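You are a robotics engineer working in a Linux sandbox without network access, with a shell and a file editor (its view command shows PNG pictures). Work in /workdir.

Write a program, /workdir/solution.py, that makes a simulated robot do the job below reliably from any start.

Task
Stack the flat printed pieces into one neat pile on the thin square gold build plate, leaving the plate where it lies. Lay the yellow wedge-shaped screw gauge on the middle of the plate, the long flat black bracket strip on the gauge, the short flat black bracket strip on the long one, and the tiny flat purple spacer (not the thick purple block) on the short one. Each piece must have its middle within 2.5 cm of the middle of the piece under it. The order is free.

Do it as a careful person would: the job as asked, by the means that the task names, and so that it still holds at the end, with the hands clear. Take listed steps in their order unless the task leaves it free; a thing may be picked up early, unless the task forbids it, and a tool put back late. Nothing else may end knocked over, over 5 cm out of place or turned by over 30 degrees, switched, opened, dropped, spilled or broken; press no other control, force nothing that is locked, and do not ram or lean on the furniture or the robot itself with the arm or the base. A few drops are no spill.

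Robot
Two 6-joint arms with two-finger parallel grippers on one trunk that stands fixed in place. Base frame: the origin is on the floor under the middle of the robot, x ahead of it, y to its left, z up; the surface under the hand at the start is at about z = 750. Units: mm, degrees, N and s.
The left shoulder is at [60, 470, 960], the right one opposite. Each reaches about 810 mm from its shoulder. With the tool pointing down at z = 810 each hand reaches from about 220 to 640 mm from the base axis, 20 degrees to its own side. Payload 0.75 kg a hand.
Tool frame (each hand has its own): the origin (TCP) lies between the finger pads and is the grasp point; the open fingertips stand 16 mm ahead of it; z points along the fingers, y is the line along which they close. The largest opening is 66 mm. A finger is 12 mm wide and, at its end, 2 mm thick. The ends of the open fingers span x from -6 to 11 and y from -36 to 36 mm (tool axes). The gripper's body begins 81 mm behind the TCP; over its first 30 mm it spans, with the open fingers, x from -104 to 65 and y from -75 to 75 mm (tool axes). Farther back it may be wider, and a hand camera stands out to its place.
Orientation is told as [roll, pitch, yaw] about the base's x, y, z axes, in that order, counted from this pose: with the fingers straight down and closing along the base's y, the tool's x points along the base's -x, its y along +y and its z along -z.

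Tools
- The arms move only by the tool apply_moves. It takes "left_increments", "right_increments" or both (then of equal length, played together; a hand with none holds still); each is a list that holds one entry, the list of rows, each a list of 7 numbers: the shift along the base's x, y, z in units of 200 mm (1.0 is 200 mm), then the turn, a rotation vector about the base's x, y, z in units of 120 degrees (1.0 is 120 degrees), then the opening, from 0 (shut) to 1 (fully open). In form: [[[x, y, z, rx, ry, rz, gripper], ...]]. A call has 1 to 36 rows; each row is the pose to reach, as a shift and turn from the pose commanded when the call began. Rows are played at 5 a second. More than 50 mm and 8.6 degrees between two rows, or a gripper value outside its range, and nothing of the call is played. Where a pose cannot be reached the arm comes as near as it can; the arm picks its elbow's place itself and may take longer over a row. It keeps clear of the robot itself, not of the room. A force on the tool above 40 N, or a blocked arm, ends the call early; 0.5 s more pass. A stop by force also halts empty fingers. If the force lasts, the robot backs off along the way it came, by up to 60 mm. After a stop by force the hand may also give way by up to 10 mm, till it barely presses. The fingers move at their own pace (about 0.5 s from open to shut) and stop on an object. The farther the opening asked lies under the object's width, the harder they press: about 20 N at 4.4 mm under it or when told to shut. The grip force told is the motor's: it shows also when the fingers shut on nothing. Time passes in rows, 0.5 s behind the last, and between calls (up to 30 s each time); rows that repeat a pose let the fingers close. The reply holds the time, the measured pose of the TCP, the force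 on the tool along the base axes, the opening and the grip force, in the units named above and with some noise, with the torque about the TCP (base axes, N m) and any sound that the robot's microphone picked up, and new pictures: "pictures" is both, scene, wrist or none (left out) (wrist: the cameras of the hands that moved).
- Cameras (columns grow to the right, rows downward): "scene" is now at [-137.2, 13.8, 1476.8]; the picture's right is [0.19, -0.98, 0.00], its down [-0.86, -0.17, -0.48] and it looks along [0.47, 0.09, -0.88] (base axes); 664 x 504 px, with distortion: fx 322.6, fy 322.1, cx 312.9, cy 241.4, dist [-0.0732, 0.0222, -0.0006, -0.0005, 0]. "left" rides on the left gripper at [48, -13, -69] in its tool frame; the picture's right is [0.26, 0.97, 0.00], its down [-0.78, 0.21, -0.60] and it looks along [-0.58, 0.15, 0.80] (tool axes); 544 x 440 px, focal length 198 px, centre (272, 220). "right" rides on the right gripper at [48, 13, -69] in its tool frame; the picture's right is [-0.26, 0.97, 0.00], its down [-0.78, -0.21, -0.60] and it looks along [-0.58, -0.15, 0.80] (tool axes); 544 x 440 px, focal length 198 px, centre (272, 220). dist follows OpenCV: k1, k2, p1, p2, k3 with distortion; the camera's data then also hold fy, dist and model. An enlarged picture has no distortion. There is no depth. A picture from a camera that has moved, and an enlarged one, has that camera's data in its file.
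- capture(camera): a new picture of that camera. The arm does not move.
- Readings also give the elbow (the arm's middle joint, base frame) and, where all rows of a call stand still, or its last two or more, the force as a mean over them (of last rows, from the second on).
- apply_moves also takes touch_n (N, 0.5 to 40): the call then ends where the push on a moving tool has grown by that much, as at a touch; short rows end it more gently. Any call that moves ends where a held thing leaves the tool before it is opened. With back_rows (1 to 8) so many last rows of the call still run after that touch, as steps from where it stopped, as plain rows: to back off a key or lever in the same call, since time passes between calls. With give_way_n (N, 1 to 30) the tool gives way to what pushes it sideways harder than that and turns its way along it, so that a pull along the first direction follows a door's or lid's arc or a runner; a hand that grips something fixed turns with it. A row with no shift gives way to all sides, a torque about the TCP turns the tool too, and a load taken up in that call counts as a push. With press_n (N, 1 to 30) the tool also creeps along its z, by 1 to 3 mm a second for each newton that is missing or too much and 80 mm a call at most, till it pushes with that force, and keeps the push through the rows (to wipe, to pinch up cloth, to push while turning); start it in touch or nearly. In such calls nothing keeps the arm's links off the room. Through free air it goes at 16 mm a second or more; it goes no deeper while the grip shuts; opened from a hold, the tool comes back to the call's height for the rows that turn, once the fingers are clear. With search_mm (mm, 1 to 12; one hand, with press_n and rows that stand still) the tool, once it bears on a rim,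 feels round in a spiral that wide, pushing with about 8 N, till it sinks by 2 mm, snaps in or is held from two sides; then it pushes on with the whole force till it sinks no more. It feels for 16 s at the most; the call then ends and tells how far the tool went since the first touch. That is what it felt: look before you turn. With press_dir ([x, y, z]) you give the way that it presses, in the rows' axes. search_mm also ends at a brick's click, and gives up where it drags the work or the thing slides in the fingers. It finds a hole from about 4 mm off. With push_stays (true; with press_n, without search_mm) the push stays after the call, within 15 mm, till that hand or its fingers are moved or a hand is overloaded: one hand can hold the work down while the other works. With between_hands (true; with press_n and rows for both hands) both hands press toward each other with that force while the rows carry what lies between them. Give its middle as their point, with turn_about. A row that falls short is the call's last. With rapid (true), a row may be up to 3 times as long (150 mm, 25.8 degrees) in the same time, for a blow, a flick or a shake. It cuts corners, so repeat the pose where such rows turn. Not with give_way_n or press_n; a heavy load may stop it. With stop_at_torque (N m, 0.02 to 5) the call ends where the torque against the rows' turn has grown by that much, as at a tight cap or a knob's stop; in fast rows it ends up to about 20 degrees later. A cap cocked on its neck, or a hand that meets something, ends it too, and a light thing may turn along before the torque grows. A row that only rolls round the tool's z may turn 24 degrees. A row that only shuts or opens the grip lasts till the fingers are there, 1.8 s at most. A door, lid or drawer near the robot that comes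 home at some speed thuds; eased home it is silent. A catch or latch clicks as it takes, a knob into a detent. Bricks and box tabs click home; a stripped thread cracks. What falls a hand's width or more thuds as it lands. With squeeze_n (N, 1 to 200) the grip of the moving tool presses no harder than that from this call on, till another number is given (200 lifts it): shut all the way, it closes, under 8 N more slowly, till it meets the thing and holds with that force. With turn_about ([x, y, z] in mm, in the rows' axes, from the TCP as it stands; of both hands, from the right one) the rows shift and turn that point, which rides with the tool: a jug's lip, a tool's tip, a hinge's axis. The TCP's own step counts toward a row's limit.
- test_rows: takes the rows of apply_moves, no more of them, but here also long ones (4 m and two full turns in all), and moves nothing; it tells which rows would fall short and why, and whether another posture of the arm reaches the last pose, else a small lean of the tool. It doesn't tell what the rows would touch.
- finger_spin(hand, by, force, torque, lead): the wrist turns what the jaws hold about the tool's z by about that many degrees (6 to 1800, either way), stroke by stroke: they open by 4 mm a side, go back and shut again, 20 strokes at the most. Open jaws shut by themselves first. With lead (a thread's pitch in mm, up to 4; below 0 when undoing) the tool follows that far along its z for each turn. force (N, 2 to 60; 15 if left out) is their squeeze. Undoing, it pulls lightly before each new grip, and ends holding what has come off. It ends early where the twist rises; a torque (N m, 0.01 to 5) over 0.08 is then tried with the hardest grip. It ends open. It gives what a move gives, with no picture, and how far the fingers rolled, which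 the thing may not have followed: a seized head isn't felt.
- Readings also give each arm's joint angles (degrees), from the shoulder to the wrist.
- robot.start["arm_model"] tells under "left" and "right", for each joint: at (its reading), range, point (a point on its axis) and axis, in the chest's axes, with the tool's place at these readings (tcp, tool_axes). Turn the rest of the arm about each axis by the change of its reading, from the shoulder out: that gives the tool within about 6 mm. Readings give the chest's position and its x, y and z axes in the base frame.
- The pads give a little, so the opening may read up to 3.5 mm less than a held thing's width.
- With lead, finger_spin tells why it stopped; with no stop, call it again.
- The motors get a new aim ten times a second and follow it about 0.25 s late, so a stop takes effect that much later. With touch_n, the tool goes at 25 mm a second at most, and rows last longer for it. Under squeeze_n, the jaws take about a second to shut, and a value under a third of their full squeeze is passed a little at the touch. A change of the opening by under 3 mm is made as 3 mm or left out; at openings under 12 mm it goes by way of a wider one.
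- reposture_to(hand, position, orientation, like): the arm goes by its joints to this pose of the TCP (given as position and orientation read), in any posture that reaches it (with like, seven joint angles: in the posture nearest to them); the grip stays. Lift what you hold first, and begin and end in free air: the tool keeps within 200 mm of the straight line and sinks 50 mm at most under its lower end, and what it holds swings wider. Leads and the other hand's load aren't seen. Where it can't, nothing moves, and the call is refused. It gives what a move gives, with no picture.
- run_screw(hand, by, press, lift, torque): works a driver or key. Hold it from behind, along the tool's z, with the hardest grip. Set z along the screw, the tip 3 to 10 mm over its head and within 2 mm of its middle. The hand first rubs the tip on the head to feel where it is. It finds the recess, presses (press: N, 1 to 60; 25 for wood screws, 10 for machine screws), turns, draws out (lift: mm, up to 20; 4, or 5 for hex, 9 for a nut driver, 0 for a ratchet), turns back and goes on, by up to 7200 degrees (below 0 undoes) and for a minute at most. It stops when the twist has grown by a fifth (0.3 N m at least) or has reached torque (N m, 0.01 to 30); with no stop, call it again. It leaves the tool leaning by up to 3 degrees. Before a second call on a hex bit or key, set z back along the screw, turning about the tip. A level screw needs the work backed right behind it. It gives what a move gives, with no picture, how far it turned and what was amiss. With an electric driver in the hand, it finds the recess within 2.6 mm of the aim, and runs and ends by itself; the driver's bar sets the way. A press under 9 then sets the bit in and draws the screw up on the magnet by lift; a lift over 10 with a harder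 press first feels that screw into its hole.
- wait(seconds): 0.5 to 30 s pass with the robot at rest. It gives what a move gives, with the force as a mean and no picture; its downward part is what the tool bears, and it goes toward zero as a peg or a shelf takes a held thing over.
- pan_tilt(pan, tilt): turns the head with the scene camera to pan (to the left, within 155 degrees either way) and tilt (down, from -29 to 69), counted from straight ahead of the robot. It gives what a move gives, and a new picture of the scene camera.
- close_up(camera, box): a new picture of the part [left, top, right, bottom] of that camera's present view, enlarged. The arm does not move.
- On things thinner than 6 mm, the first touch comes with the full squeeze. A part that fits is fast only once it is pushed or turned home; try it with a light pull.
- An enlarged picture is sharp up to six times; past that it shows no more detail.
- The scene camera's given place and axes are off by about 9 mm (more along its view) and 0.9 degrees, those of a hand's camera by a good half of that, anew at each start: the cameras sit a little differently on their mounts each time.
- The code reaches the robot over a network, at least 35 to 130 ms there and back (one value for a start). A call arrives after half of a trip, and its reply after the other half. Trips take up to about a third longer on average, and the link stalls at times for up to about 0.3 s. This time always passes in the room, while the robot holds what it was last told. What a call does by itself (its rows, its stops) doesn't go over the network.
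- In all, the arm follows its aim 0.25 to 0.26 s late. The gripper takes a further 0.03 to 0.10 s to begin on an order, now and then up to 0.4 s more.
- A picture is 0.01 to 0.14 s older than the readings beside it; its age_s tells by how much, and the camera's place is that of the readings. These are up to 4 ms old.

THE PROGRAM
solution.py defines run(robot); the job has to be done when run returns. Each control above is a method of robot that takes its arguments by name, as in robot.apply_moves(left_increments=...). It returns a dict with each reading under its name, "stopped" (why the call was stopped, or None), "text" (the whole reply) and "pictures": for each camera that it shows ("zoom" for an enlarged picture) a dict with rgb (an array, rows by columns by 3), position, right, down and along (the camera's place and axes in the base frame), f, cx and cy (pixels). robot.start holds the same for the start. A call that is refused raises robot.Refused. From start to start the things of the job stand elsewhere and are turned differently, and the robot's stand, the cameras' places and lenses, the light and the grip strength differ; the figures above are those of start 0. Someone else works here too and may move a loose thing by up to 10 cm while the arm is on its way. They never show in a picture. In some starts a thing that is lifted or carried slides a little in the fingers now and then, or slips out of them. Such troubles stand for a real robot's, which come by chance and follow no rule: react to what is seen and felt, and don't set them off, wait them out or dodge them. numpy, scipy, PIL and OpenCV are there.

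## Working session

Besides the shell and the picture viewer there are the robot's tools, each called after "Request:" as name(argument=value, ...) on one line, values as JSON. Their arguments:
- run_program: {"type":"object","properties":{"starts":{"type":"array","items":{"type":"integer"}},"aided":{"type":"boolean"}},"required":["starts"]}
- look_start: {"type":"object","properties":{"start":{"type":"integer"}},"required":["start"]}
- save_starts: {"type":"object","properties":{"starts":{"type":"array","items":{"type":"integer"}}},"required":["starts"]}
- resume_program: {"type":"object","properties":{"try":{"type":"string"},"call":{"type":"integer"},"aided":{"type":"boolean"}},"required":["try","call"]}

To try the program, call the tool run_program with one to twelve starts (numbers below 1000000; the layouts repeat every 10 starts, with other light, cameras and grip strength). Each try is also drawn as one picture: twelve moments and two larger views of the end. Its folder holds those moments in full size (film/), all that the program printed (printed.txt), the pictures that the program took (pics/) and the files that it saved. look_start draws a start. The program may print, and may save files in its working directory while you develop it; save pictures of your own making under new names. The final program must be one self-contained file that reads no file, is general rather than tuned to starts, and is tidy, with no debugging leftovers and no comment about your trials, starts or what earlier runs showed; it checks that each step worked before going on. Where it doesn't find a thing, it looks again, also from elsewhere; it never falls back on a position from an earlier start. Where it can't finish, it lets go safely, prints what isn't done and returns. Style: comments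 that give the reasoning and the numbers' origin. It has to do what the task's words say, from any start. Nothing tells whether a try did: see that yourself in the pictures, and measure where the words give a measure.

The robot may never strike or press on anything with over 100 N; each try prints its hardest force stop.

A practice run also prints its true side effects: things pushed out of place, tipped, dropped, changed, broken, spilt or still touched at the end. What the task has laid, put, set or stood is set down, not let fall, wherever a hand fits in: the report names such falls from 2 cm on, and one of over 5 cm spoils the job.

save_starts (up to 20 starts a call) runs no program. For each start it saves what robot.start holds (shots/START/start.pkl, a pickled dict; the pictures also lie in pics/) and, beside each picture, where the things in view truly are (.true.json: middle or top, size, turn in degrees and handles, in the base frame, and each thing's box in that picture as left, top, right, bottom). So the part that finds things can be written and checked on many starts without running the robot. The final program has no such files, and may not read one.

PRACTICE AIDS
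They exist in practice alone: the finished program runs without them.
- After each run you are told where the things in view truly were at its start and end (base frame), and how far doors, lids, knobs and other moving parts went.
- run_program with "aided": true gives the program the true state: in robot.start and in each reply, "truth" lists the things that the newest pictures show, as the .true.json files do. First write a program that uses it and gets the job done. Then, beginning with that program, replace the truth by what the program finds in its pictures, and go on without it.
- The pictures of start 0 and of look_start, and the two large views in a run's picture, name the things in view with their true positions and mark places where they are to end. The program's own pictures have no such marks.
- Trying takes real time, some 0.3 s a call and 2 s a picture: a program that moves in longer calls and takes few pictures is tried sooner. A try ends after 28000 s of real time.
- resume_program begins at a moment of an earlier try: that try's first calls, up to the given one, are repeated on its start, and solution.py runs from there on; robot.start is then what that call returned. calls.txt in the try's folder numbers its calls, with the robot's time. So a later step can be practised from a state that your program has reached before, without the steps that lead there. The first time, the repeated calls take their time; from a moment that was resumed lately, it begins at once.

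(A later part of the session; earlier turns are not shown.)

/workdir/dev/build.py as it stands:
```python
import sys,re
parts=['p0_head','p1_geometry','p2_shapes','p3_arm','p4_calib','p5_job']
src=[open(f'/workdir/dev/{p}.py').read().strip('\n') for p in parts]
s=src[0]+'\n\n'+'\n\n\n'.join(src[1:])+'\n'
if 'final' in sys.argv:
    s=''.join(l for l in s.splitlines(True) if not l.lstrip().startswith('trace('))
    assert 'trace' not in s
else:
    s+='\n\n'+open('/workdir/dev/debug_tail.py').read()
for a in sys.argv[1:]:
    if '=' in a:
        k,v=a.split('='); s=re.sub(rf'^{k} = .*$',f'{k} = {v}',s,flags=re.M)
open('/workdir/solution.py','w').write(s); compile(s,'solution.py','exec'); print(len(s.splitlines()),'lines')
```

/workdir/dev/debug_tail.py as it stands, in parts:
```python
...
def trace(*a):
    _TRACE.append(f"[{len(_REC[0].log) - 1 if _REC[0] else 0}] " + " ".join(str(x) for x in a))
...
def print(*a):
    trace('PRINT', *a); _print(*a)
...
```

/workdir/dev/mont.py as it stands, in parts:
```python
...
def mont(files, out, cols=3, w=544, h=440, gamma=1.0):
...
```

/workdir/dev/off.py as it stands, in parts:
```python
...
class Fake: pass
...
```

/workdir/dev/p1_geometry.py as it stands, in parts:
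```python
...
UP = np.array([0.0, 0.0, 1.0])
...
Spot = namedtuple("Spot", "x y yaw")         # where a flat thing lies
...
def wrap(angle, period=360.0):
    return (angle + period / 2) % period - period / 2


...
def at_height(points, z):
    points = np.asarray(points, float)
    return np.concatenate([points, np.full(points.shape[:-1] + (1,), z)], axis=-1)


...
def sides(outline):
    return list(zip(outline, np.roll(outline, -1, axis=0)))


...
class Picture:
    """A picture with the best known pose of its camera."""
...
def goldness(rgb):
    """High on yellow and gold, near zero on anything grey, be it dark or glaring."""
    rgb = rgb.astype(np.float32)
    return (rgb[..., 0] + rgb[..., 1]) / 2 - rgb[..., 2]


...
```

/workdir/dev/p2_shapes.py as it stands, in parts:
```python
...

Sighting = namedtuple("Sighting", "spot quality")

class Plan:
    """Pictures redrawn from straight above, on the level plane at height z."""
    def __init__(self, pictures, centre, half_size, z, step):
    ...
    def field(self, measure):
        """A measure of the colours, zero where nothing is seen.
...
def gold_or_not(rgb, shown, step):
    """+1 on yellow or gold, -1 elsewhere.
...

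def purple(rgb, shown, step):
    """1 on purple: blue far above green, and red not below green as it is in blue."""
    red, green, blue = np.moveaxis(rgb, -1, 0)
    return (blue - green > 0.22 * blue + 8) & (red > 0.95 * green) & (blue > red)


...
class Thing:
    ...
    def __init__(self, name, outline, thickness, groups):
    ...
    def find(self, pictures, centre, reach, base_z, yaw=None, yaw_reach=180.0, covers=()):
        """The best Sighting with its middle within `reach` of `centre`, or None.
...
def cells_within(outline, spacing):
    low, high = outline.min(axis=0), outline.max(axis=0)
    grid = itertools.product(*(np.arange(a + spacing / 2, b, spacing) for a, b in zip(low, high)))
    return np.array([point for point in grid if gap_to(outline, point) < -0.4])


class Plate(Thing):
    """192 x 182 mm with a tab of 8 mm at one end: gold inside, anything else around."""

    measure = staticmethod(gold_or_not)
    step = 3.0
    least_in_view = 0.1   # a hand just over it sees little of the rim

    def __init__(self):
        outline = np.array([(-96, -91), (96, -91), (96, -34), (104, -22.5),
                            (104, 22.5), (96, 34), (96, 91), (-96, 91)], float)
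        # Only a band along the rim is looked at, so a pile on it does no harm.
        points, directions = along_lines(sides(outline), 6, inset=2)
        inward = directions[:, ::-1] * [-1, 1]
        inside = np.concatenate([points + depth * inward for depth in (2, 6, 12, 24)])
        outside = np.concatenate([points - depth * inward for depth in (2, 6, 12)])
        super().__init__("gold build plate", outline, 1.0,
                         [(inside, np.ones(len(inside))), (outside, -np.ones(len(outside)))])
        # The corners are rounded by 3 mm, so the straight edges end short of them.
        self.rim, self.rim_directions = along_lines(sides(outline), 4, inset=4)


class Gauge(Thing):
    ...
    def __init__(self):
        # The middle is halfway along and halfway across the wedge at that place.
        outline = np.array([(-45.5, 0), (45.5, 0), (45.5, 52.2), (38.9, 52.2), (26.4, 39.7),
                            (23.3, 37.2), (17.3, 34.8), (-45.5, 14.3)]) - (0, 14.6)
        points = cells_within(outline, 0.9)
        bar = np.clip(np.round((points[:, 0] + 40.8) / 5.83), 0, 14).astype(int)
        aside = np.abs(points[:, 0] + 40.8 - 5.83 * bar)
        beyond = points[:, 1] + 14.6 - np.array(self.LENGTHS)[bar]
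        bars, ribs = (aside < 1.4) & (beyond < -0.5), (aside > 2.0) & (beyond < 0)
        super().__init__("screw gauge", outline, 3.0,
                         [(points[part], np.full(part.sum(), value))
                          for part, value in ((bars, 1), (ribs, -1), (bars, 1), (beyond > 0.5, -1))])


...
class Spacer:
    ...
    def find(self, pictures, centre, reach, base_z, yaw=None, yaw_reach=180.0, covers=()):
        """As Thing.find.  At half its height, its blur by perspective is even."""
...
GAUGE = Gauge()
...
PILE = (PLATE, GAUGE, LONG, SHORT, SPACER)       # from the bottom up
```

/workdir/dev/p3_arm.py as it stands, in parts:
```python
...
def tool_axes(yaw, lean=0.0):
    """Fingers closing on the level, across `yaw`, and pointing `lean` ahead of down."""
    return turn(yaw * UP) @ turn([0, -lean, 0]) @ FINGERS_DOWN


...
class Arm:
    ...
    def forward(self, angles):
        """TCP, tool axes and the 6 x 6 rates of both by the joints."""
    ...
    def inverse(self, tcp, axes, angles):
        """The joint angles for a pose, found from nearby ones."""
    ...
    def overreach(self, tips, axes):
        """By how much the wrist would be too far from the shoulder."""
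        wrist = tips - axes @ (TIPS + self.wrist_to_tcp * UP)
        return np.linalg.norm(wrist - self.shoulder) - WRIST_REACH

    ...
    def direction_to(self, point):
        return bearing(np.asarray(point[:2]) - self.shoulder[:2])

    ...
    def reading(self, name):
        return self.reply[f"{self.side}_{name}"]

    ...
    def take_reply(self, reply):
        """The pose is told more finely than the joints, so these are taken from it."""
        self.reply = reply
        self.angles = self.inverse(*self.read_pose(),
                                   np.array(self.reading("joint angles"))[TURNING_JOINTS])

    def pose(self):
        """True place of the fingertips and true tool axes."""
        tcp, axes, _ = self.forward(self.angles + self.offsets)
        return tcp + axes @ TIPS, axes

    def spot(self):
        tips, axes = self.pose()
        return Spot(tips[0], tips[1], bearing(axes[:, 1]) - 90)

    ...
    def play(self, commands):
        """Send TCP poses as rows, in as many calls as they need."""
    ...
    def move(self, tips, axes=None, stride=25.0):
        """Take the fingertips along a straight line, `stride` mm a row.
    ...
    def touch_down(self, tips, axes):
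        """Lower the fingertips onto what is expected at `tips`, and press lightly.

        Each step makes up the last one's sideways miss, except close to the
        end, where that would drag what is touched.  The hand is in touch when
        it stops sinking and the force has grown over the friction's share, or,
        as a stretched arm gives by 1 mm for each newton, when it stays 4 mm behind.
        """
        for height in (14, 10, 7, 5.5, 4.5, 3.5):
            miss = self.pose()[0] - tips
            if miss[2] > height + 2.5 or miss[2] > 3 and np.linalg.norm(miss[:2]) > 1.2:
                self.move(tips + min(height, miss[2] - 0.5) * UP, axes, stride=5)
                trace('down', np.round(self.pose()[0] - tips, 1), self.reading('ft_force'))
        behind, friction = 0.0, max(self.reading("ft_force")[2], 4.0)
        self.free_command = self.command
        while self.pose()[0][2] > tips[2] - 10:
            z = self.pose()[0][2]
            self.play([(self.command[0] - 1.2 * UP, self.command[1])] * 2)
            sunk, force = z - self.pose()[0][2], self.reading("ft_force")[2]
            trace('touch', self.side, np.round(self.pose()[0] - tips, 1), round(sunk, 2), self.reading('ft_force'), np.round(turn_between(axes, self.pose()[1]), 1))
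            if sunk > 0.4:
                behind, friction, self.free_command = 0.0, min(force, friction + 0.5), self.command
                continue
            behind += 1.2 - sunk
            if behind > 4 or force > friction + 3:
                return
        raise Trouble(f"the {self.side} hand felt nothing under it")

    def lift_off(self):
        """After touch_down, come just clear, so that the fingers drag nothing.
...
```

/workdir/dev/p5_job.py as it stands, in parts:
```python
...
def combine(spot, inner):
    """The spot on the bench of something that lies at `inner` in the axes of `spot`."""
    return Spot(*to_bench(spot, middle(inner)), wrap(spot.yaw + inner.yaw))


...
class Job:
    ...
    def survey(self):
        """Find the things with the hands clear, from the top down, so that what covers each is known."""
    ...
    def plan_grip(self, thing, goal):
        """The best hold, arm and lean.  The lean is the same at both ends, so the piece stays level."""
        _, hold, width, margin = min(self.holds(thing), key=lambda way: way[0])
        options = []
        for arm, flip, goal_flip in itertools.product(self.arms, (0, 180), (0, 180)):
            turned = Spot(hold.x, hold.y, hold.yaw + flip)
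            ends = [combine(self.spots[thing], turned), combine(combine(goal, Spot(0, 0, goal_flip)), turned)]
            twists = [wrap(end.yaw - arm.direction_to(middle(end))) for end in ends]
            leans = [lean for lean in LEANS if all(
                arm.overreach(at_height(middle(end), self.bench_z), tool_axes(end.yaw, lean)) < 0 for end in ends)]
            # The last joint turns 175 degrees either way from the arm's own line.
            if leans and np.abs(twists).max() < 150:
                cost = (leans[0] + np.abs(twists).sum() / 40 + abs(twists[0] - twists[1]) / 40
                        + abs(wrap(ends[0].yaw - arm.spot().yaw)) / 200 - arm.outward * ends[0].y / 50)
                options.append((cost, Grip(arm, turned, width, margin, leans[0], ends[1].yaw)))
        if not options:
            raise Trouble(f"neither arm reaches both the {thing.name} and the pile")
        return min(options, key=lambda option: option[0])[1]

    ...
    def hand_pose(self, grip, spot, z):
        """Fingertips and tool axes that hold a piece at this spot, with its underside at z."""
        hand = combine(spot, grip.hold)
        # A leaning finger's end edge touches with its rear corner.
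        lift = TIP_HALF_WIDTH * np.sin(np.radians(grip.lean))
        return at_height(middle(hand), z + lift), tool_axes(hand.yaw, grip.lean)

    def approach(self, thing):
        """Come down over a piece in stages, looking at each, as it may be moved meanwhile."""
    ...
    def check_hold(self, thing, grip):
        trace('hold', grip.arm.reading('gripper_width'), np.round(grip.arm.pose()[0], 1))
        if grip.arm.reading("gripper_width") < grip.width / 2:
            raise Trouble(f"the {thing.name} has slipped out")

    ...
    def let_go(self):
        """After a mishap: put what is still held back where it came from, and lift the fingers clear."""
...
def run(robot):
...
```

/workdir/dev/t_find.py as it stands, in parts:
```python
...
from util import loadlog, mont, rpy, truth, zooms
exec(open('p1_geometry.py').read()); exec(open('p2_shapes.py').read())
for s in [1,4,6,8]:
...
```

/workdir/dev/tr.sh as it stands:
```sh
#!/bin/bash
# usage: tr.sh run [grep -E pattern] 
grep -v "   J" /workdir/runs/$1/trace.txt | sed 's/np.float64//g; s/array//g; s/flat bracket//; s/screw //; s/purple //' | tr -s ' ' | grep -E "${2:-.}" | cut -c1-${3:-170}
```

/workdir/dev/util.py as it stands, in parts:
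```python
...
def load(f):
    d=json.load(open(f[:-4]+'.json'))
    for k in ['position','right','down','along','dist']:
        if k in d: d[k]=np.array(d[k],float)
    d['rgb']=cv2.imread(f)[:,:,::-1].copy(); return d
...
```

View /workdir/dev/m.png

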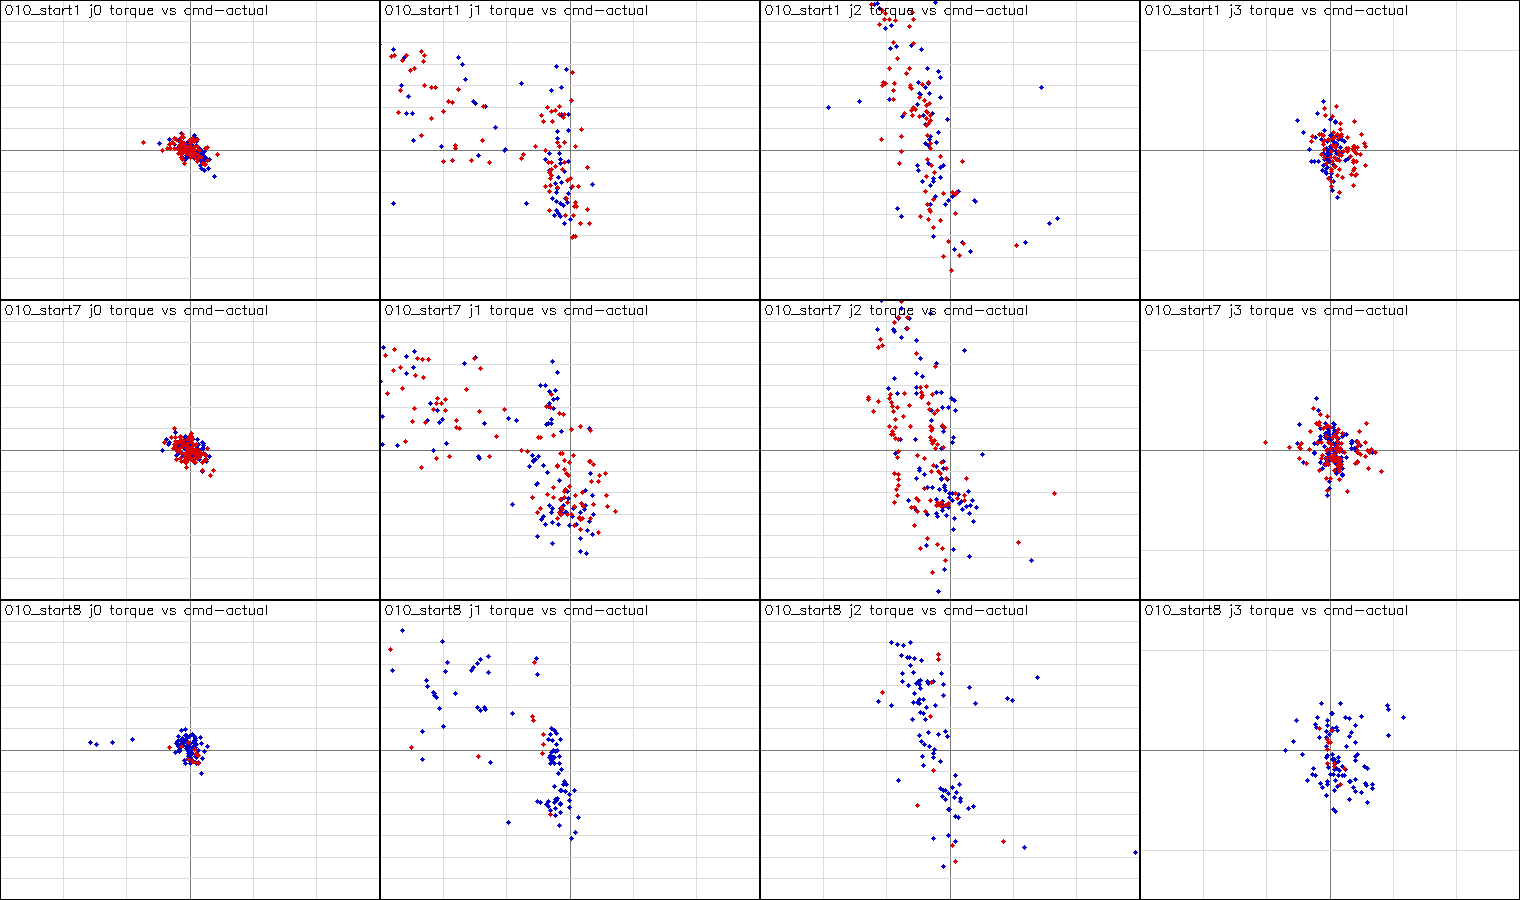

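```bash
cd /workdir/dev; cat > fd.py <<'E'
exec(open('/workdir/dev/off.py').read())
import glob
NAMES={t.name:t for t in PILE}
class U(pickle.Unpickler):
    def find_class(s,m,n):
        return globals()[n] if n in('Spot','Sighting') else super().find_class(m,n)
def finds(run): return U(open(f'/workdir/runs/{run}/finds.pkl','rb')).load()
def pics_of(f):
    out=[]
    for data,place,axes,hid in f['pics']:
        p=Picture(data,place,axes); p.hidden=np.unpackbits(hid)[:p.hidden.size].reshape(p.hidden.shape); out.append(p)
    return out
def redo(f): return NAMES[f['name']].find(pics_of(f),*f['a'],**f['kw'])
def planview(f,centre=None,half=70,step=.35,z=None):
    t=NAMES[f['name']]; c=f['a'][0] if centre is None else centre
    plan=Plan(pics_of(f),c,half,(z or f['a'][2])+t.thickness,step)
    rgb=np.stack([plan.field(lambda r,s,st,k=k:r[...,k]).real for k in (2,1,0)],-1)
    return plan,np.clip(rgb,0,255).astype(np.uint8)
def label(im,s): im=np.ascontiguousarray(im); cv2.putText(im,s,(3,14),0,.5,(0,255,0)); return im
E
cat > t.py <<'E'
exec(open('fd.py').read())
F=[f for f in finds('010_start1') if f['name']=='screw gauge']
ims=[]
for call,c in ((45,(357,140)),(51,(357,140)),(55,(357,140)),(113,None),(198,None),(226,None)):
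    f=[f for f in F if f['call']==call][0]
    plan,rgb=planview(f,c)
    g=plan.field(gold_or_not).real
    ims+=[label(rgb,str(call)),cv2.cvtColor(((g+1)*127).astype(np.uint8),cv2.COLOR_GRAY2BGR)]
mont(ims,'/workdir/dev/m.png',4,400,400)
E
python3 t.py
```

```text
(no output)
```

View /workdir/dev/m.png

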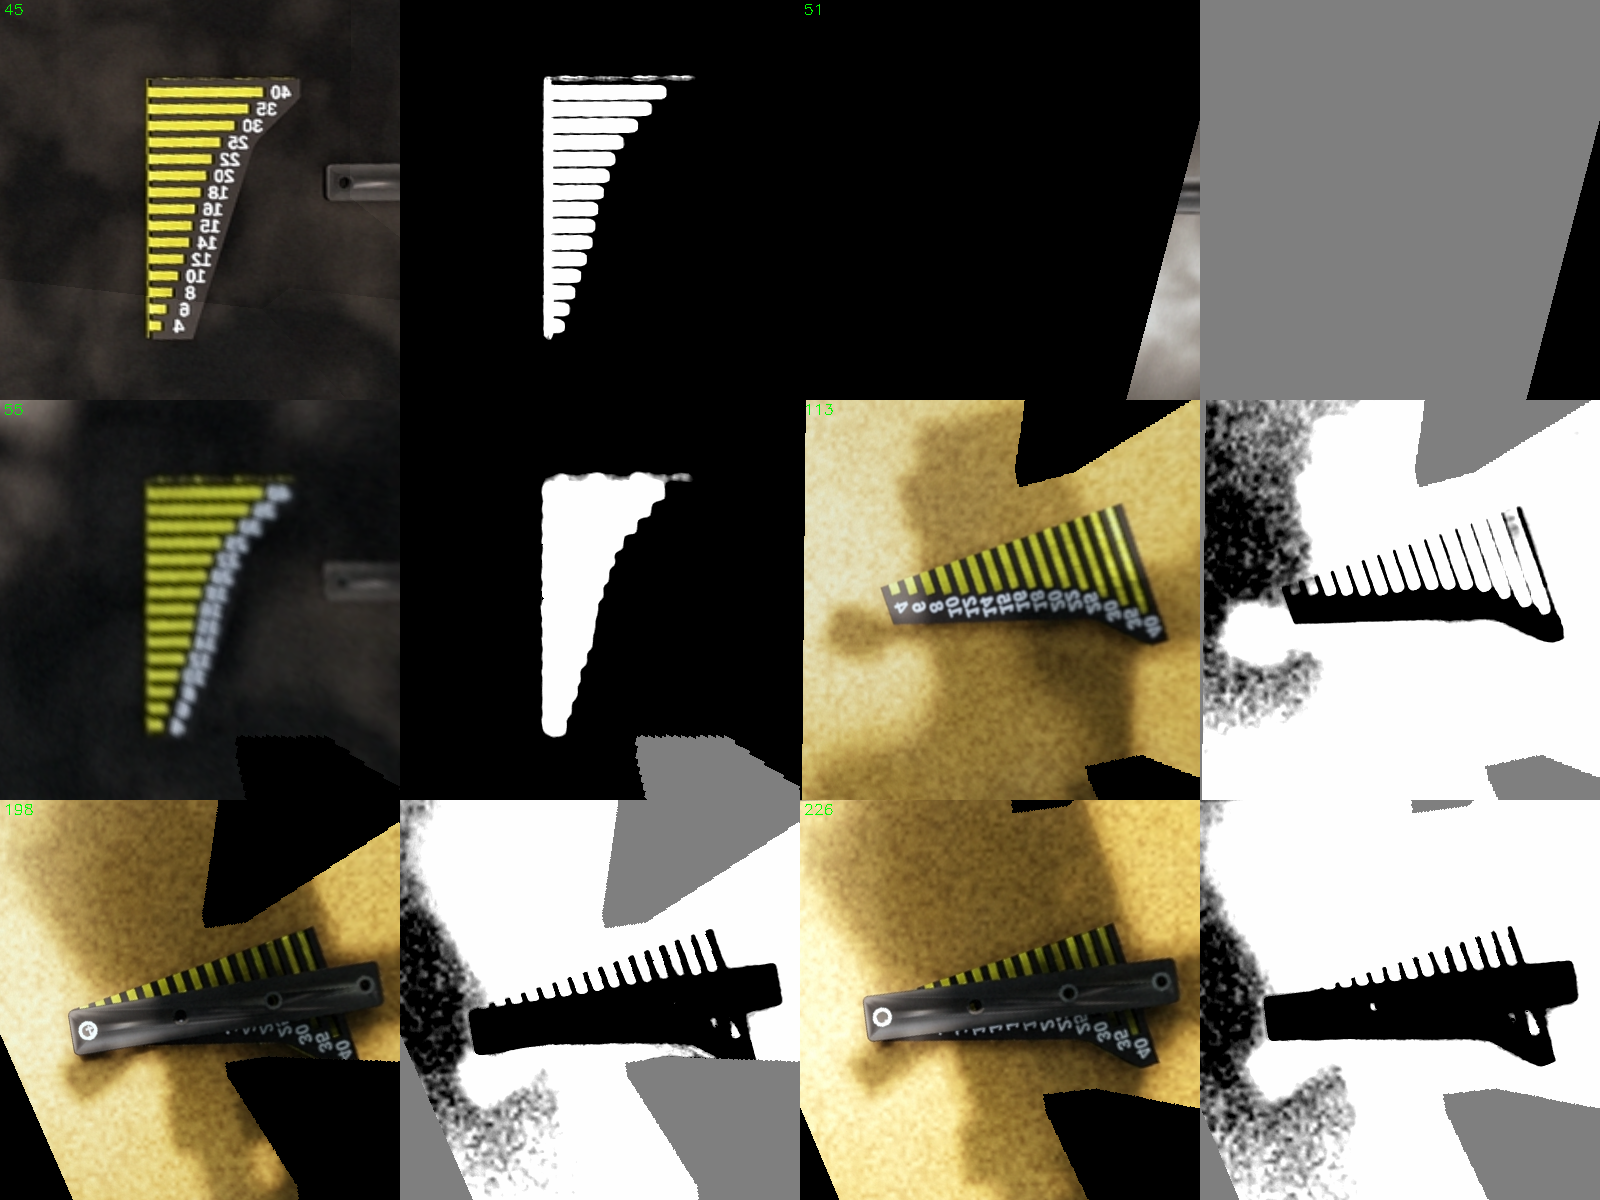

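```bash
cd /workdir/dev; python3 - <<'E'
s=open('p2_shapes.py').read()
s=s.replace('''def purple(rgb''','''def yellow_stripes(rgb, shown, step):
    """Real part: +1 where it is more yellow than the 2.5 mm around, -1 where it is
    less, which holds in shadow, glare and blur alike.  Imaginary part: gold_or_not."""
    yellow = goldness(rgb)
    detail = yellow - cv2.GaussianBlur(yellow, (0, 0), 2.5 / step)
    # Grain alone swings by about 3 grey levels.
    swing = np.sqrt(cv2.GaussianBlur(detail ** 2, (0, 0), 2.5 / step) + 3 ** 2)
    return np.clip(detail / swing, -1, 1) + 1j * gold_or_not(rgb, shown, step)


def purple(rgb''')
s=s.replace('''    measure = staticmethod(gold_or_not)
    grip_yaw = 9.0 ''','''    measure = staticmethod(yellow_stripes)
    grip_yaw = 9.0 ''')
s=s.replace("((bars, 1), (ribs, -1), (bars, 1), (beyond > 0.5, -1))","((bars, 1), (ribs, -1), (bars, 1j), (beyond > 0.5, -1j))")
open('p2_shapes.py','w').write(s)
E
cat > evalg.py <<'E'
exec(open('fd.py').read())
from multiprocessing import Pool
name=sys.argv[1]; runs=sys.argv[2:]
NAMES[name].sure=-1
def one(run):
    out=[]
    for f in finds(run):
        if f['name']!=name: continue
        r=redo(f); t=f['truth'].get(name)
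        glob_=len(f['a'])<4
        out.append(f"{run[-6:]} {f['call']:3d} {'G' if glob_ else ' '} n{len(f['pics'])} old {f['r'] and round(f['r'][1],2)} new {r and round(r.quality,2)} {r and np.round(r.spot,1)} d_old {f['r'] and r and np.round(np.subtract(r.spot,f['r'][0]),1)} truth {t and (t[0],t[1])}")
    return out
with Pool(4) as p:
    for o in p.map(one,runs): print('\n'.join(o))
E
nproc; time python3 evalg.py "screw gauge" 010_start1 010_start2 010_start7 | cut -c1-130
```

```text
2
start1  45 G n6 old None new 0.86 [354.4 143.  -90.1] d_old None truth ([362.0, 145.0, 751.0], -90.0)
start1  47 G n1 old None new 0.12 [256.4 434.1 -29. ] d_old None truth ([362.0, 145.0, 751.0], -90.0)
start1  49 G n1 old None new 0.2 [400.2 438.5 -29.3] d_old None truth ([362.0, 145.0, 751.0], -90.0)
start1  51 G n1 old None new 0.2 [518.1 124.  -14.4] d_old None truth ([362.0, 145.0, 751.0], -90.0)
start1  53 G n1 old None new 0.76 [354.8 144.6 -90.6] d_old None truth ([362.0, 145.0, 751.0], -90.0)
start1  55 G n1 old None new 0.72 [354.9 143.2 -90.1] d_old None truth ([362.0, 145.0, 751.0], -90.0)
start1  57 G n1 old None new 0.17 [494.   63.4  75.5] d_old None truth ([362.0, 145.0, 751.0], -90.0)
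start1  61 G n1 old None new 0.0 [ 204.6 -433.5 -123.1] d_old None truth ([362.0, 145.0, 751.0], -90.0)
start1  63 G n1 old None new 0.0 [ 409.6 -286.5 -123.6] d_old None truth ([362.0, 145.0, 751.0], -90.0)
start1  65 G n1 old None new 0.0 [ 375.3 -270.  -123.1] d_old None truth ([362.0, 145.0, 751.0], -90.0)
start1  67 G n1 old None new 0.18 [ 343.  -155.4  159.2] d_old None truth ([362.0, 145.0, 751.0], -90.0)
start1  69 G n1 old None new 0.23 [291.1  26.6 -20.8] d_old None truth ([362.0, 145.0, 751.0], -90.0)
start1  71 G n1 old None new 0.16 [ 420.8    5.8 -119. ] d_old None truth ([362.0, 145.0, 751.0], -90.0)
start1  80 G n6 old 0.37 new 0.85 [354.4 143.  -90.1] d_old [-3.   5.8 -0.8] truth ([362.0, 145.0, 751.0], -90.0)
start1  80   n6 old 0.46 new 0.89 [354.4 143.1 -90.1] d_old [-3.1  5.8 -0.8] truth ([362.0, 145.0, 751.0], -90.0)
start1  82   n1 old 0.84 new 0.86 [354.3 144.4 -89.9] d_old [-0.1  0.  -0.3] truth ([362.0, 145.0, 751.0], -90.0)
start1  84   n1 old 0.87 new 0.83 [354.7 144.6 -89.5] d_old [0.1 0.  0. ] truth ([362.0, 145.0, 751.0], -90.0)
start1 101   n1 old 0.43 new 0.6 [289.  -68.3 -80.2] d_old [-0.   0.1  0.1] truth ([297.0, -66.0, 770.0], -81.0)
start1 113   n1 old None new 0.77 [325.9 -71.1 -18.4] d_old None truth ([327.0, -60.0, 753.0], -19.0)
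start1 124   n6 old 0.59 new 0.75 [326.5 -72.6 -19.1] d_old [-0.2 -0.4 -0.5] truth ([327.0, -60.0, 753.0], -19.0)
start1 146   n1 old 0.86 new 0.82 [327.3 -74.  -19. ] d_old [-6.1 -0.1 -0.5] truth ([327.0, -60.0, 753.0], -19.0)
start1 194   n6 old 0.38 new 0.72 [326.  -74.  -17.9] d_old [ 0.   0.3 -0.2] truth ([327.0, -60.0, 753.0], -19.0)
start1 196   n1 old 0.4 new 0.69 [325.6 -75.8 -17.6] d_old [ 0.2  0.1 -0.1] truth ([327.0, -60.0, 753.0], -19.0)
start1 198   n1 old None new 0.43 [318.3 -79.8 -17.4] d_old None truth ([327.0, -60.0, 753.0], -19.0)
start1 201   n1 old 0.56 new 0.7 [326.1 -75.9 -17.2] d_old [-0.4 -1.2  0.7] truth ([327.0, -60.0, 753.0], -19.0)
start1 203   n1 old 0.36 new 0.73 [326.5 -74.2 -18.4] d_old [ 1.4  3.6 -1.7] truth ([327.0, -60.0, 753.0], -19.0)
start1 224   n6 old 0.46 new 0.74 [325.6 -79.7 -18. ] d_old [ 0.1  0.3 -0.7] truth ([327.0, -67.0, 753.0], -18.0)
start1 226   n1 old None new 0.58 [324.7 -84.1 -16.1] d_old None truth ([327.0, -67.0, 753.0], -18.0)
start1 237   n6 old 0.37 new 0.74 [325.6 -79.6 -17.9] d_old [ 0.4  1.3 -1. ] truth ([327.0, -67.0, 753.0], -18.0)
start2  45 G n6 old 0.66 new 0.84 [368.9 234.9 -90.1] d_old [-2.3  5.8  0. ] truth ([378.0, 237.0, 751.0], -90.0)
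start2  45   n6 old 0.73 new 0.87 [368.7 234.9 -90.1] d_old [-2.8  5.8 -0.2] truth ([378.0, 237.0, 751.0], -90.0)
start2  47   n1 old 0.96 new 0.86 [368.7 234.9 -90.4] d_old [-0.3  0.1  0.1] truth ([378.0, 237.0, 751.0], -90.0)
start2  49   n1 old 0.94 new 0.83 [368.4 235.3 -90.4] d_old [-0.   0.1  0. ] truth ([378.0, 237.0, 751.0], -90.0)
start2  63   n1 old 0.8 new 0.71 [341.1 -25.3 -15.5] d_old [ 0.  -0.1 -0.1] truth ([342.0, -12.0, 774.0], -14.0)
start2  81   n1 old 0.82 new 0.84 [317.9 -57.  -23. ] d_old [ 0.  -0.3 -0.3] truth ([322.0, -45.0, 753.0], -23.0)
start2 105   n1 old 0.95 new 0.86 [323.3 -57.5 -22.7] d_old [-0.2 -0.4 -0.5] truth ([322.0, -45.0, 753.0], -23.0)
start2 176   n6 old None new 0.0 [317.8 -56.9 -22.8] d_old None truth ([322.0, -44.0, 753.0], -23.0)
start2 265   n6 old None new 0.0 [317.5 -57.7 -22.7] d_old None truth ([322.0, -44.0, 753.0], -23.0)
start7  45 G n6 old 0.5 new 0.86 [295.6 187.1 -89.5] d_old [-0.7  0.   0. ] truth ([314.0, 186.0, 751.0], -90.0)
start7  45   n6 old 0.58 new 0.89 [295.6 187.3 -89.5] d_old [-0.7 -0.1  0. ] truth ([314.0, 186.0, 751.0], -90.0)
start7  47   n1 old 0.9 new 0.87 [298.  187.1 -89.5] d_old [-0.3  0.   0.2] truth ([314.0, 186.0, 751.0], -90.0)
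start7  49   n1 old 0.98 new 0.85 [298.1 187.4 -89. ] d_old [-0.1  0.  -0.1] truth ([314.0, 186.0, 751.0], -90.0)
start7  63   n1 old 0.57 new 0.68 [343.6  15.  -27.4] d_old [-12.2   1.4  -2. ] truth ([355.0, 23.0, 776.0], -29.0)
start7  83   n1 old 0.79 new 0.83 [316.3 -12.4 -30.6] d_old [ 0.  -0.1 -0.2] truth ([328.0, -5.0, 753.0], -31.0)
start7  94   n6 old 0.73 new 0.83 [316.6 -12.9 -30.8] d_old [-0.1  0.  -0.3] truth ([328.0, -5.0, 753.0], -31.0)
start7 123   n6 old 0.73 new 0.83 [316.6 -13.  -30.8] d_old [-0.1  0.  -0.3] truth ([328.0, -5.0, 753.0], -31.0)
start7 142   n1 old 0.92 new 0.88 [321.7 -19.3 -31.2] d_old [-0.1 -0.   0.1] truth ([327.0, -10.0, 753.0], -32.0)
start7 193   n6 old 0.64 new 0.85 [315.7 -17.6 -31.1] d_old [ 0. -0.  0.] truth ([327.0, -9.0, 753.0], -32.0)
start7 279   n6 old None new 0.5 [308.9 -17.1 -32.4] d_old None truth ([327.0, -9.0, 753.0], -32.0)
real	0m29.426s
user	0m42.952s
sys	0m1.152s
```

```bash
cd /workdir/dev; ls; cat e1.py 2>/dev/null | head -40; sed -n 55,62p /workdir/runs/010_start8/calls.txt | cut -c1-150; cat > t.py <<'E'
exec(open('off.py').read())
import json,glob
for s in range(10):
    rb=Fake(); rb.start=pickle.load(open(f'/workdir/shots/{s}/start.pkl','rb')); job=Job(rb)
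    T={}
    for f in glob.glob(f'/workdir/shots/{s}/pics/*.true.json'):
        t=json.load(open(f)); 
        for x in (t.get('things',t) if isinstance(t,dict) else t): T[x['name']]=x
    out=[]
    for th in PILE:
        c=np.array(T[th.name]['centre'][:2]) if th.name in T else None
        if c is None: out.append('?'); continue
        L=[min((l for l in range(0,46) if a.overreach(at_height(c,750),tool_axes(a.direction_to(c),l))<0),default=99) for a in job.arms]
        out.append(f"{th.name[:5]} {c.astype(int)} {L}")
    print(s,*out)
E
python3 t.py
```

```text
base.py
build.py
debug_tail.py
e1.py
e2.py
evalg.py
fd.py
fing.py
fing2.py
kin.py
m.png
m2.png
mont.py
off.py
p0_head.py
p1_geometry.py
p2_shapes.py
p3_arm.py
p4_calib.py
p5_job.py
pnp.py
pnp_003.pkl
scenes0.png
scenes1.png
show.py
t.py
t2.py
t_cal.py
t_find.py
tr.sh
util.py
def _run(robot):
    job=Job(robot); job.survey()
    for k in range(6):
        try:
            grip=job.take(GAUGE); arm=grip.arm
            arm.shoot_fingers()
            arm.move(arm.pose()[0]+(30,-30,0)); job.check_hold(GAUGE,grip)
            job.let_go()
            print('ok',k)
        except Trouble as t:
            print(k,t); job.let_go(); job.survey()
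55 105.2 s apply_moves
56 106.2 s apply_moves
57 107.8 s apply_moves
58 108.6 s apply_moves
59 110.2 s apply_moves
60 111.6 s apply_moves
61 112.8 s apply_moves
62 117.1 s apply_moves
0 gold  [323 -11] [0, 0] screw [270 208] [0, 37] long  [ 283 -177] [29, 0] short [390 284] [0, 99] purpl [ 260 -290] [99, 0]
1 gold  [321 -62] [3, 0] screw [362 145] [0, 29] long  [ 402 -170] [43, 0] short [420 136] [0, 35] purpl [ 357 -315] [99, 0]
2 gold  [314 -55] [1, 0] screw [378 237] [0, 99] long  [ 336 -177] [35, 0] short [363  76] [0, 12] purpl [ 409 -318] [99, 0]
3 gold  [296  -8] [0, 0] screw [283 203] [0, 37] long  [ 387 -284] [99, 0] short [403 194] [0, 99] purpl [ 315 -231] [99, 0]
4 gold  [294 -44] [0, 0] screw [373 157] [0, 34] long  [ 365 -259] [99, 0] short [421 197] [0, 99] purpl [ 286 -207] [38, 0]
5 gold  [352   0] [0, 0] screw [396 195] [0, 99] long  [ 326 -318] [99, 0] short [398 125] [0, 29] purpl [ 384 -156] [35, 0]
6 gold  [329 -41] [0, 0] screw [273 230] [0, 45] long  [ 347 -189] [40, 0] short [424 204] [0, 99] purpl [ 235 -204] [32, 0]
7 gold  [329 -20] [0, 0] screw [314 186] [0, 35] long  [ 338 -286] [99, 0] short [311 129] [0, 19] purpl [ 396 -245] [99, 0]
8 gold  [462 -28] [16, 5] screw [323 152] [0, 26] long  [ 500 -154] [99, 0] short [538 224] [0, 99] purpl [ 347 -344] [99, 0]
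9 gold  [387   8] [0, 0] screw [361 233] [0, 99] long  [ 443 -108] [31, 0] short [447 231] [0, 99] purpl [ 321 -248] [99, 0]
```

```bash
cd /workdir/dev; cat > e3.py <<'E'
def _run(robot):
    job=Job(robot); arm=job.arms[0]
    for k,sq in enumerate((8,15,4,200)):
        try:
            grip=job.approach(GAUGE); pose=job.hand_pose(grip,job.spots[GAUGE],job.bench_z)
            arm.touch_down(*pose)
            arm.grip=0
            r=robot.apply_moves(left_increments=[[[0,0,0,0,0,0,0]]*3],squeeze_n=sq); arm.take_reply(r)
            trace('shut',sq,arm.reading('gripper_width'),arm.reading('grasp_force'),r['clock'],np.round(arm.pose()[0]-pose[0],1))
            job.held=(grip,pose)
            arm.lift_off(); arm.move(pose[0]+20*UP,stride=8); job.check_hold(GAUGE,grip)
            for d in ((30,-30,0),(-30,30,0),(30,-30,0),(-30,30,0)):
                arm.move(arm.pose()[0]+d); job.check_hold(GAUGE,grip)
            arm.take_reply(robot.wait(seconds=10)); job.check_hold(GAUGE,grip)
            job.let_go()
            print('ok',k)
        except Trouble as t:
            print(k,t); job.let_go(); job.survey()
E
python3 build.py "EXPERIMENT='e3'" "RESUME=('010_start8',47)"
```

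```text
1426 lines
```

Request:
resume_program(try="010_start8", call=47, aided=true)

```text
start 8: the program ran to its end; ended at 217 s after 100 calls; force stops 0; side effects: none; picture: runs/011_start8/film.png
truly, at the start (base frame, mm): screw gauge middle [323.0, 152.0, 751.0], turned -90.0 degrees; gold build plate middle [462.0, -28.0, 751.0], turned -87.0 degrees; long flat bracket middle [500.0, -154.0, 751.0], turned 0.0 degrees; short flat bracket middle [538.0, 224.0, 751.0], turned 0.0 degrees; purple spacer middle [347.0, -344.0, 753.0], turned 152.0 degrees; sanding block middle [620.0, 120.0, 765.0], turned -86.0 degrees; sponge middle [620.0, -30.0, 766.0]; kitchen scale tare button middle [611.0, -258.0, 769.0], slid to -0.0 (shut 0.0, open 2.0); brass brush middle [647.0, 270.0, 756.0], turned -5.0 degrees
truly, at the end (base frame, mm): screw gauge middle [361.0, 110.0, 751.0], turned -108.0 degrees; gold build plate middle [462.0, -29.0, 751.0], turned -87.0 degrees; long flat bracket middle [500.0, -154.0, 751.0], turned 0.0 degrees; short flat bracket middle [538.0, 224.0, 751.0], turned 0.0 degrees; purple spacer middle [347.0, -344.0, 753.0], turned 152.0 degrees; pliers middle [587.0, -422.0, 758.0], turned -86.0 degrees; kitchen scale tare button middle [611.0, -258.0, 769.0], slid to -0.0 (shut 0.0, open 2.0); press handle middle [721.0, -420.0, 954.0], slid to -0.0 (shut 0.0, open 58.0)
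truly, parts that move: kitchen scale tare button slides from 0 (shut) to 2 (open) mm: -0 at the start, -0 to -0 on the way, -0 at the end; press handle slides from 0 (shut) to 58 (open) mm: -0 at the start, -0 to -0 on the way, -0 at the end; top grey drawer unit drawer slides from 0 (shut) to 455 (open) mm: 0 at the start, 0 to 0 on the way, 0 at the end
0 the left arm was stopped: stopped in row 1 (left hand): the held thing left the tool; the commanded pose is now the measured one
1 the screw gauge is not where it was
2 the left arm was stopped: stopped in row 2 (left hand): the held thing left the tool; the commanded pose is now the measured one
3 the left arm was stopped: stopped in row 3 (left hand): the held thing left the tool; the commanded pose is now the measured one
```

```bash
cd /workdir/dev; ./tr.sh 011_start8 "shut|PRINT|hold|TRUTH gauge|liftoff|touch|again gauge 12" 130 | tail -70
```

```text
[1] TRUTH gauge [323.0, 152.0, 751.0] -90.0 0 [750.0, 753.0]
[5] again gauge 12 [314.8 146.6 -91. ] 747.6 -> (([314.4, 146.6, -91.1]), (0.76))
[10] touch left [ 0. -0.6 2.7] 1.53 [2.6, -1.6, 5.7] [ 0.2 -0.2 0.3]
[11] touch left [-0.3 -0.3 1.5] 1.23 [2.9, -1.1, 5.1] [ 0.3 -0.1 0.4]
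[12] touch left [-0.3 -0.2 1.4] 0.1 [-0.4, 2.1, 9.9] [ 0.2 -0.1 0.4]
[13] TRUTH gauge [324.0, 146.0, 753.0] -97.0 4 [749.0, 756.0]
[13] shut 8 26.2 8.3 110.9 [ 0.8 -1.2 1. ]
[14] TRUTH gauge [323.0, 147.0, 753.0] -98.0 4 [749.0, 756.0]
[14] liftoff 0.18
[15] TRUTH gauge [323.0, 147.0, 753.0] -98.0 4 [749.0, 757.0]
[15] liftoff 0.39
[16] TRUTH gauge [322.0, 147.0, 754.0] -98.0 9 [748.0, 761.0]
[16] liftoff 1.91
[17] TRUTH gauge [320.0, 146.0, 751.0] -96.0 0 [750.0, 753.0]
[17] PRINT 0 the left arm was stopped: stopped in row 1 (left hand): the held thing left the tool; the commanded pose is now the m
[28] again gauge 12 [314.4 146.6 -91.1] 747.6 -> (([312.4, 141.9, -97.2]), (0.89))
[31] TRUTH gauge [372.0, 126.0, 751.0] -97.0 0 [750.0, 753.0]
[32] again gauge 12 [311.7 141.6 -97.4] 747.6 -> None
[35] PRINT 1 the gauge is not where it was
[45] again gauge 12 [311.7 141.6 -97.4] 747.6 -> None
[45] again gauge 12 [363.7 121.7 -98. ] 747.6 -> (([363.5, 121.7, -97.8]), (0.89))
[49] again gauge 12 [363.4 121.8 -97.9] 747.6 -> (([362.8, 122.4, -97.7]), (0.78))
[54] touch left [-0.1 -0.1 2.7] 1.52 [-4.1, 3.2, 6.3] [-0.2 -0. -0.3]
[55] touch left [ 0.2 -0. 1.8] 0.91 [-2.6, 2.7, 5.2] [-0.2 -0. -0.3]
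[56] touch left [ 0.5 -0. 0.9] 0.91 [-4.8, 3.9, 7.3] [-0.2 -0. -0.3]
[57] touch left [ 0.6 -0.1 0.9] -0.01 [-5.2, 5.9, 9.2] [-0.3 -0. -0.2]
[58] TRUTH gauge [373.0, 109.0, 752.0] -104.0 0 [750.0, 753.0]
[58] shut 4 22.8 3.3 171.0 [ 2.3 -1.2 1. ]
[59] TRUTH gauge [373.0, 110.0, 752.0] -104.0 0 [750.0, 753.0]
[59] liftoff -0.23
[60] TRUTH gauge [372.0, 110.0, 752.0] -105.0 1 [750.0, 754.0]
[60] liftoff 0.18
[61] liftoff 0.57
[62] TRUTH gauge [371.0, 109.0, 751.0] -103.0 0 [750.0, 753.0]
[62] PRINT 2 the left arm was stopped: stopped in row 2 (left hand): the held thing left the tool; the commanded pose is now the m
[73] again gauge 12 [362.8 122.4 -97.7] 747.6 -> (([ 362.6, 111.7, -103.9]), (0.81))
[77] again gauge 12 [ 362.2 105.9 -104. ] 747.6 -> (([ 361.8, 106.4, -103.7]), (0.76))
[81] touch left [-0.8 0.7 3.7] 1.0 [-5.2, 4.5, 5.6] [-0.1 0.3 -0.1]
[82] touch left [-0.6 0.7 2.8] 0.91 [-4.4, 4.3, 5.3] [-0.1 0.3 -0. ]
[83] touch left [-0.5 0.8 1.7] 1.11 [-5.0, 4.2, 5.8] [-0.1 0.3 -0. ]
[84] touch left [-0.1 0.6 0.9] 0.81 [-4.9, 4.4, 5.9] [-0.1 0.2 -0. ]
[85] touch left [0.1 0.5 0.9] -0.0 [-6.5, 5.9, 10.2] [-0.1 0.2 0.1]
[86] TRUTH gauge [373.0, 108.0, 752.0] -104.0 0 [750.0, 753.0]
[86] shut 200 25.8 33.3 203.8 [1.9 0.2 1.1]
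[87] liftoff -0.1
[88] TRUTH gauge [372.0, 108.0, 752.0] -106.0 1 [750.0, 754.0]
[88] liftoff 0.49
[89] TRUTH gauge [361.0, 110.0, 751.0] -108.0 0 [750.0, 753.0]
[89] PRINT 3 the left arm was stopped: stopped in row 3 (left hand): the held thing left the tool; the commanded pose is now the m
[100] again gauge 12 [ 361.8 106.4 -103.7] 747.6 -> (([ 353.2, 107.6, -108.9]), (0.88))
```

```bash
cd /workdir/dev; python3 - <<'E'
s=open('p2_shapes.py').read()
old=s[s.index("    def __init__(self):\n        # The middle is halfway"):s.index('        super().__init__("screw gauge"')]
new='''    def __init__(self):
        outline = np.array([(-45.5, 0), (45.5, 0), (45.5, 52.2), (38.9, 52.2), (26.4, 39.7),
                            (23.3, 37.2), (17.3, 34.8), (-45.5, 14.3)])
        points = cells_within(outline, 0.9)
        bar = np.clip(np.round((points[:, 0] + 40.8) / 5.83), 0, 14).astype(int)
        aside = np.abs(points[:, 0] + 40.8 - 5.83 * bar)
        beyond = points[:, 1] - np.array(self.LENGTHS)[bar]
        bars, ribs = (aside < 1.4) & (beyond < -0.5), (aside > 2.0) & (beyond < 0)
        # The middle is taken between that of the wedge's waist (14.6 mm from its
        # straight side) and that of the box around it (26.1 mm).
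        outline, points = outline - (0, 18.6), points - (0, 18.6)
'''
s=s.replace(old,new)
open('p2_shapes.py','w').write(s)

s=open('p3_arm.py').read()
s=s.replace('''        behind, friction = 0.0, max(self.reading("ft_force")[2], 4.0)
        self.free_command = self.command
''','''        # A correction may have turned the shoulder back, which would seem like a touch.
        angles = self.inverse(*self.command, self.angles)
        angles[1] += self.slack[1] - self.lead[1]
        self.lead[1] = self.slack[1]
        self.free_command = self.forward(angles)[:2]
        self.play([self.free_command] * 2)
        behind, friction = 0.0, max(self.reading("ft_force")[2], 4.0)
        trace('ready', np.round(self.pose()[0] - tips, 1), self.reading('ft_force'))
''')
open('p3_arm.py','w').write(s)

s=open('p5_job.py').read()
s=s.replace('''            # The last joint turns 175 degrees either way from the arm's own line.
            if leans and np.abs(twists).max() < 150:
                cost = (leans[0] + np.abs(twists).sum() / 40 + abs(twists[0] - twists[1]) / 40
                        + abs(wrap(ends[0].yaw - arm.spot().yaw)) / 200 - arm.outward * ends[0].y / 50)
''','''            # The last joint turns 175 degrees either way from the arm's own line.
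            if leans and np.abs(twists).max() < 160:
                cost = (leans[0] + np.abs(twists).sum() / 40 + abs(twists[0] - twists[1]) / 40
                        + abs(wrap(ends[0].yaw - arm.spot().yaw)) / 200 - arm.outward * ends[0].y / 50)
                # Fingers that lean toward the wedge's wide end ride up over its sides.
                if thing is GAUGE and abs(wrap(turned.yaw)) < 90:
                    cost += 4 * max(0, leans[0] - 3)
''')
open('p5_job.py','w').write(s)
s=open('e3.py').read().replace("(8,15,4,200)","(200,12,200,12,6)").replace("    job=Job(robot); arm=job.arms[0]","    job=Job(robot); arm=job.arms[0]; job.spots[GAUGE]=combine(job.spots[GAUGE],Spot(0,4,0))")
s=s.replace("            job.let_go()\n            print('ok',k)","            job.let_go(); job.spots[GAUGE]=was\n            print('ok',k)").replace("            arm.touch_down(*pose)","            was=job.spots[GAUGE]; arm.touch_down(*pose)")
open('e3.py','w').write(s)
E
python3 build.py "EXPERIMENT='e3'" "RESUME=('010_start8',47)"
```

```text
1437 lines
```

Request:
resume_program(try="010_start8", call=47, aided=true)

```text
start 8: the program ran to its end; ended at 389 s after 212 calls; force stops 0; side effects: none; picture: runs/012_start8/film.png
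truly, at the start (base frame, mm): screw gauge middle [323.0, 152.0, 751.0], turned -90.0 degrees; gold build plate middle [462.0, -28.0, 751.0], turned -87.0 degrees; long flat bracket middle [500.0, -154.0, 751.0], turned 0.0 degrees; short flat bracket middle [538.0, 224.0, 751.0], turned 0.0 degrees; purple spacer middle [347.0, -344.0, 753.0], turned 152.0 degrees; sanding block middle [620.0, 120.0, 765.0], turned -86.0 degrees; sponge middle [620.0, -30.0, 766.0]; kitchen scale tare button middle [611.0, -258.0, 769.0], slid to -0.0 (shut 0.0, open 2.0); brass brush middle [647.0, 270.0, 756.0], turned -5.0 degrees
truly, at the end (base frame, mm): screw gauge middle [336.0, 138.0, 751.0], turned -90.0 degrees; gold build plate middle [462.0, -28.0, 751.0], turned -87.0 degrees; long flat bracket middle [500.0, -154.0, 751.0], turned 0.0 degrees; purple spacer middle [347.0, -344.0, 753.0], turned 152.0 degrees; sanding block middle [620.0, 120.0, 765.0], turned -86.0 degrees; sponge middle [620.0, -30.0, 766.0]; brass brush middle [647.0, 270.0, 756.0], turned -5.0 degrees; pliers middle [587.0, -422.0, 758.0], turned -86.0 degrees; kitchen scale tare button middle [611.0, -258.0, 769.0], slid to -0.0 (shut 0.0, open 2.0); press handle middle [721.0, -420.0, 954.0], slid to -0.0 (shut 0.0, open 58.0); top grey drawer unit drawer middle [603.0, 70.0, 503.0], slid to 0.0 (shut 0.0, open 455.0)
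truly, parts that move: kitchen scale tare button slides from 0 (shut) to 2 (open) mm: -0 at the start, -0 to -0 on the way, -0 at the end; press handle slides from 0 (shut) to 58 (open) mm: -0 at the start, -0 to -0 on the way, -0 at the end; top grey drawer unit drawer slides from 0 (shut) to 455 (open) mm: 0 at the start, 0 to 0 on the way, 0 at the end
ok 0
ok 1
ok 2
ok 3
ok 4
```

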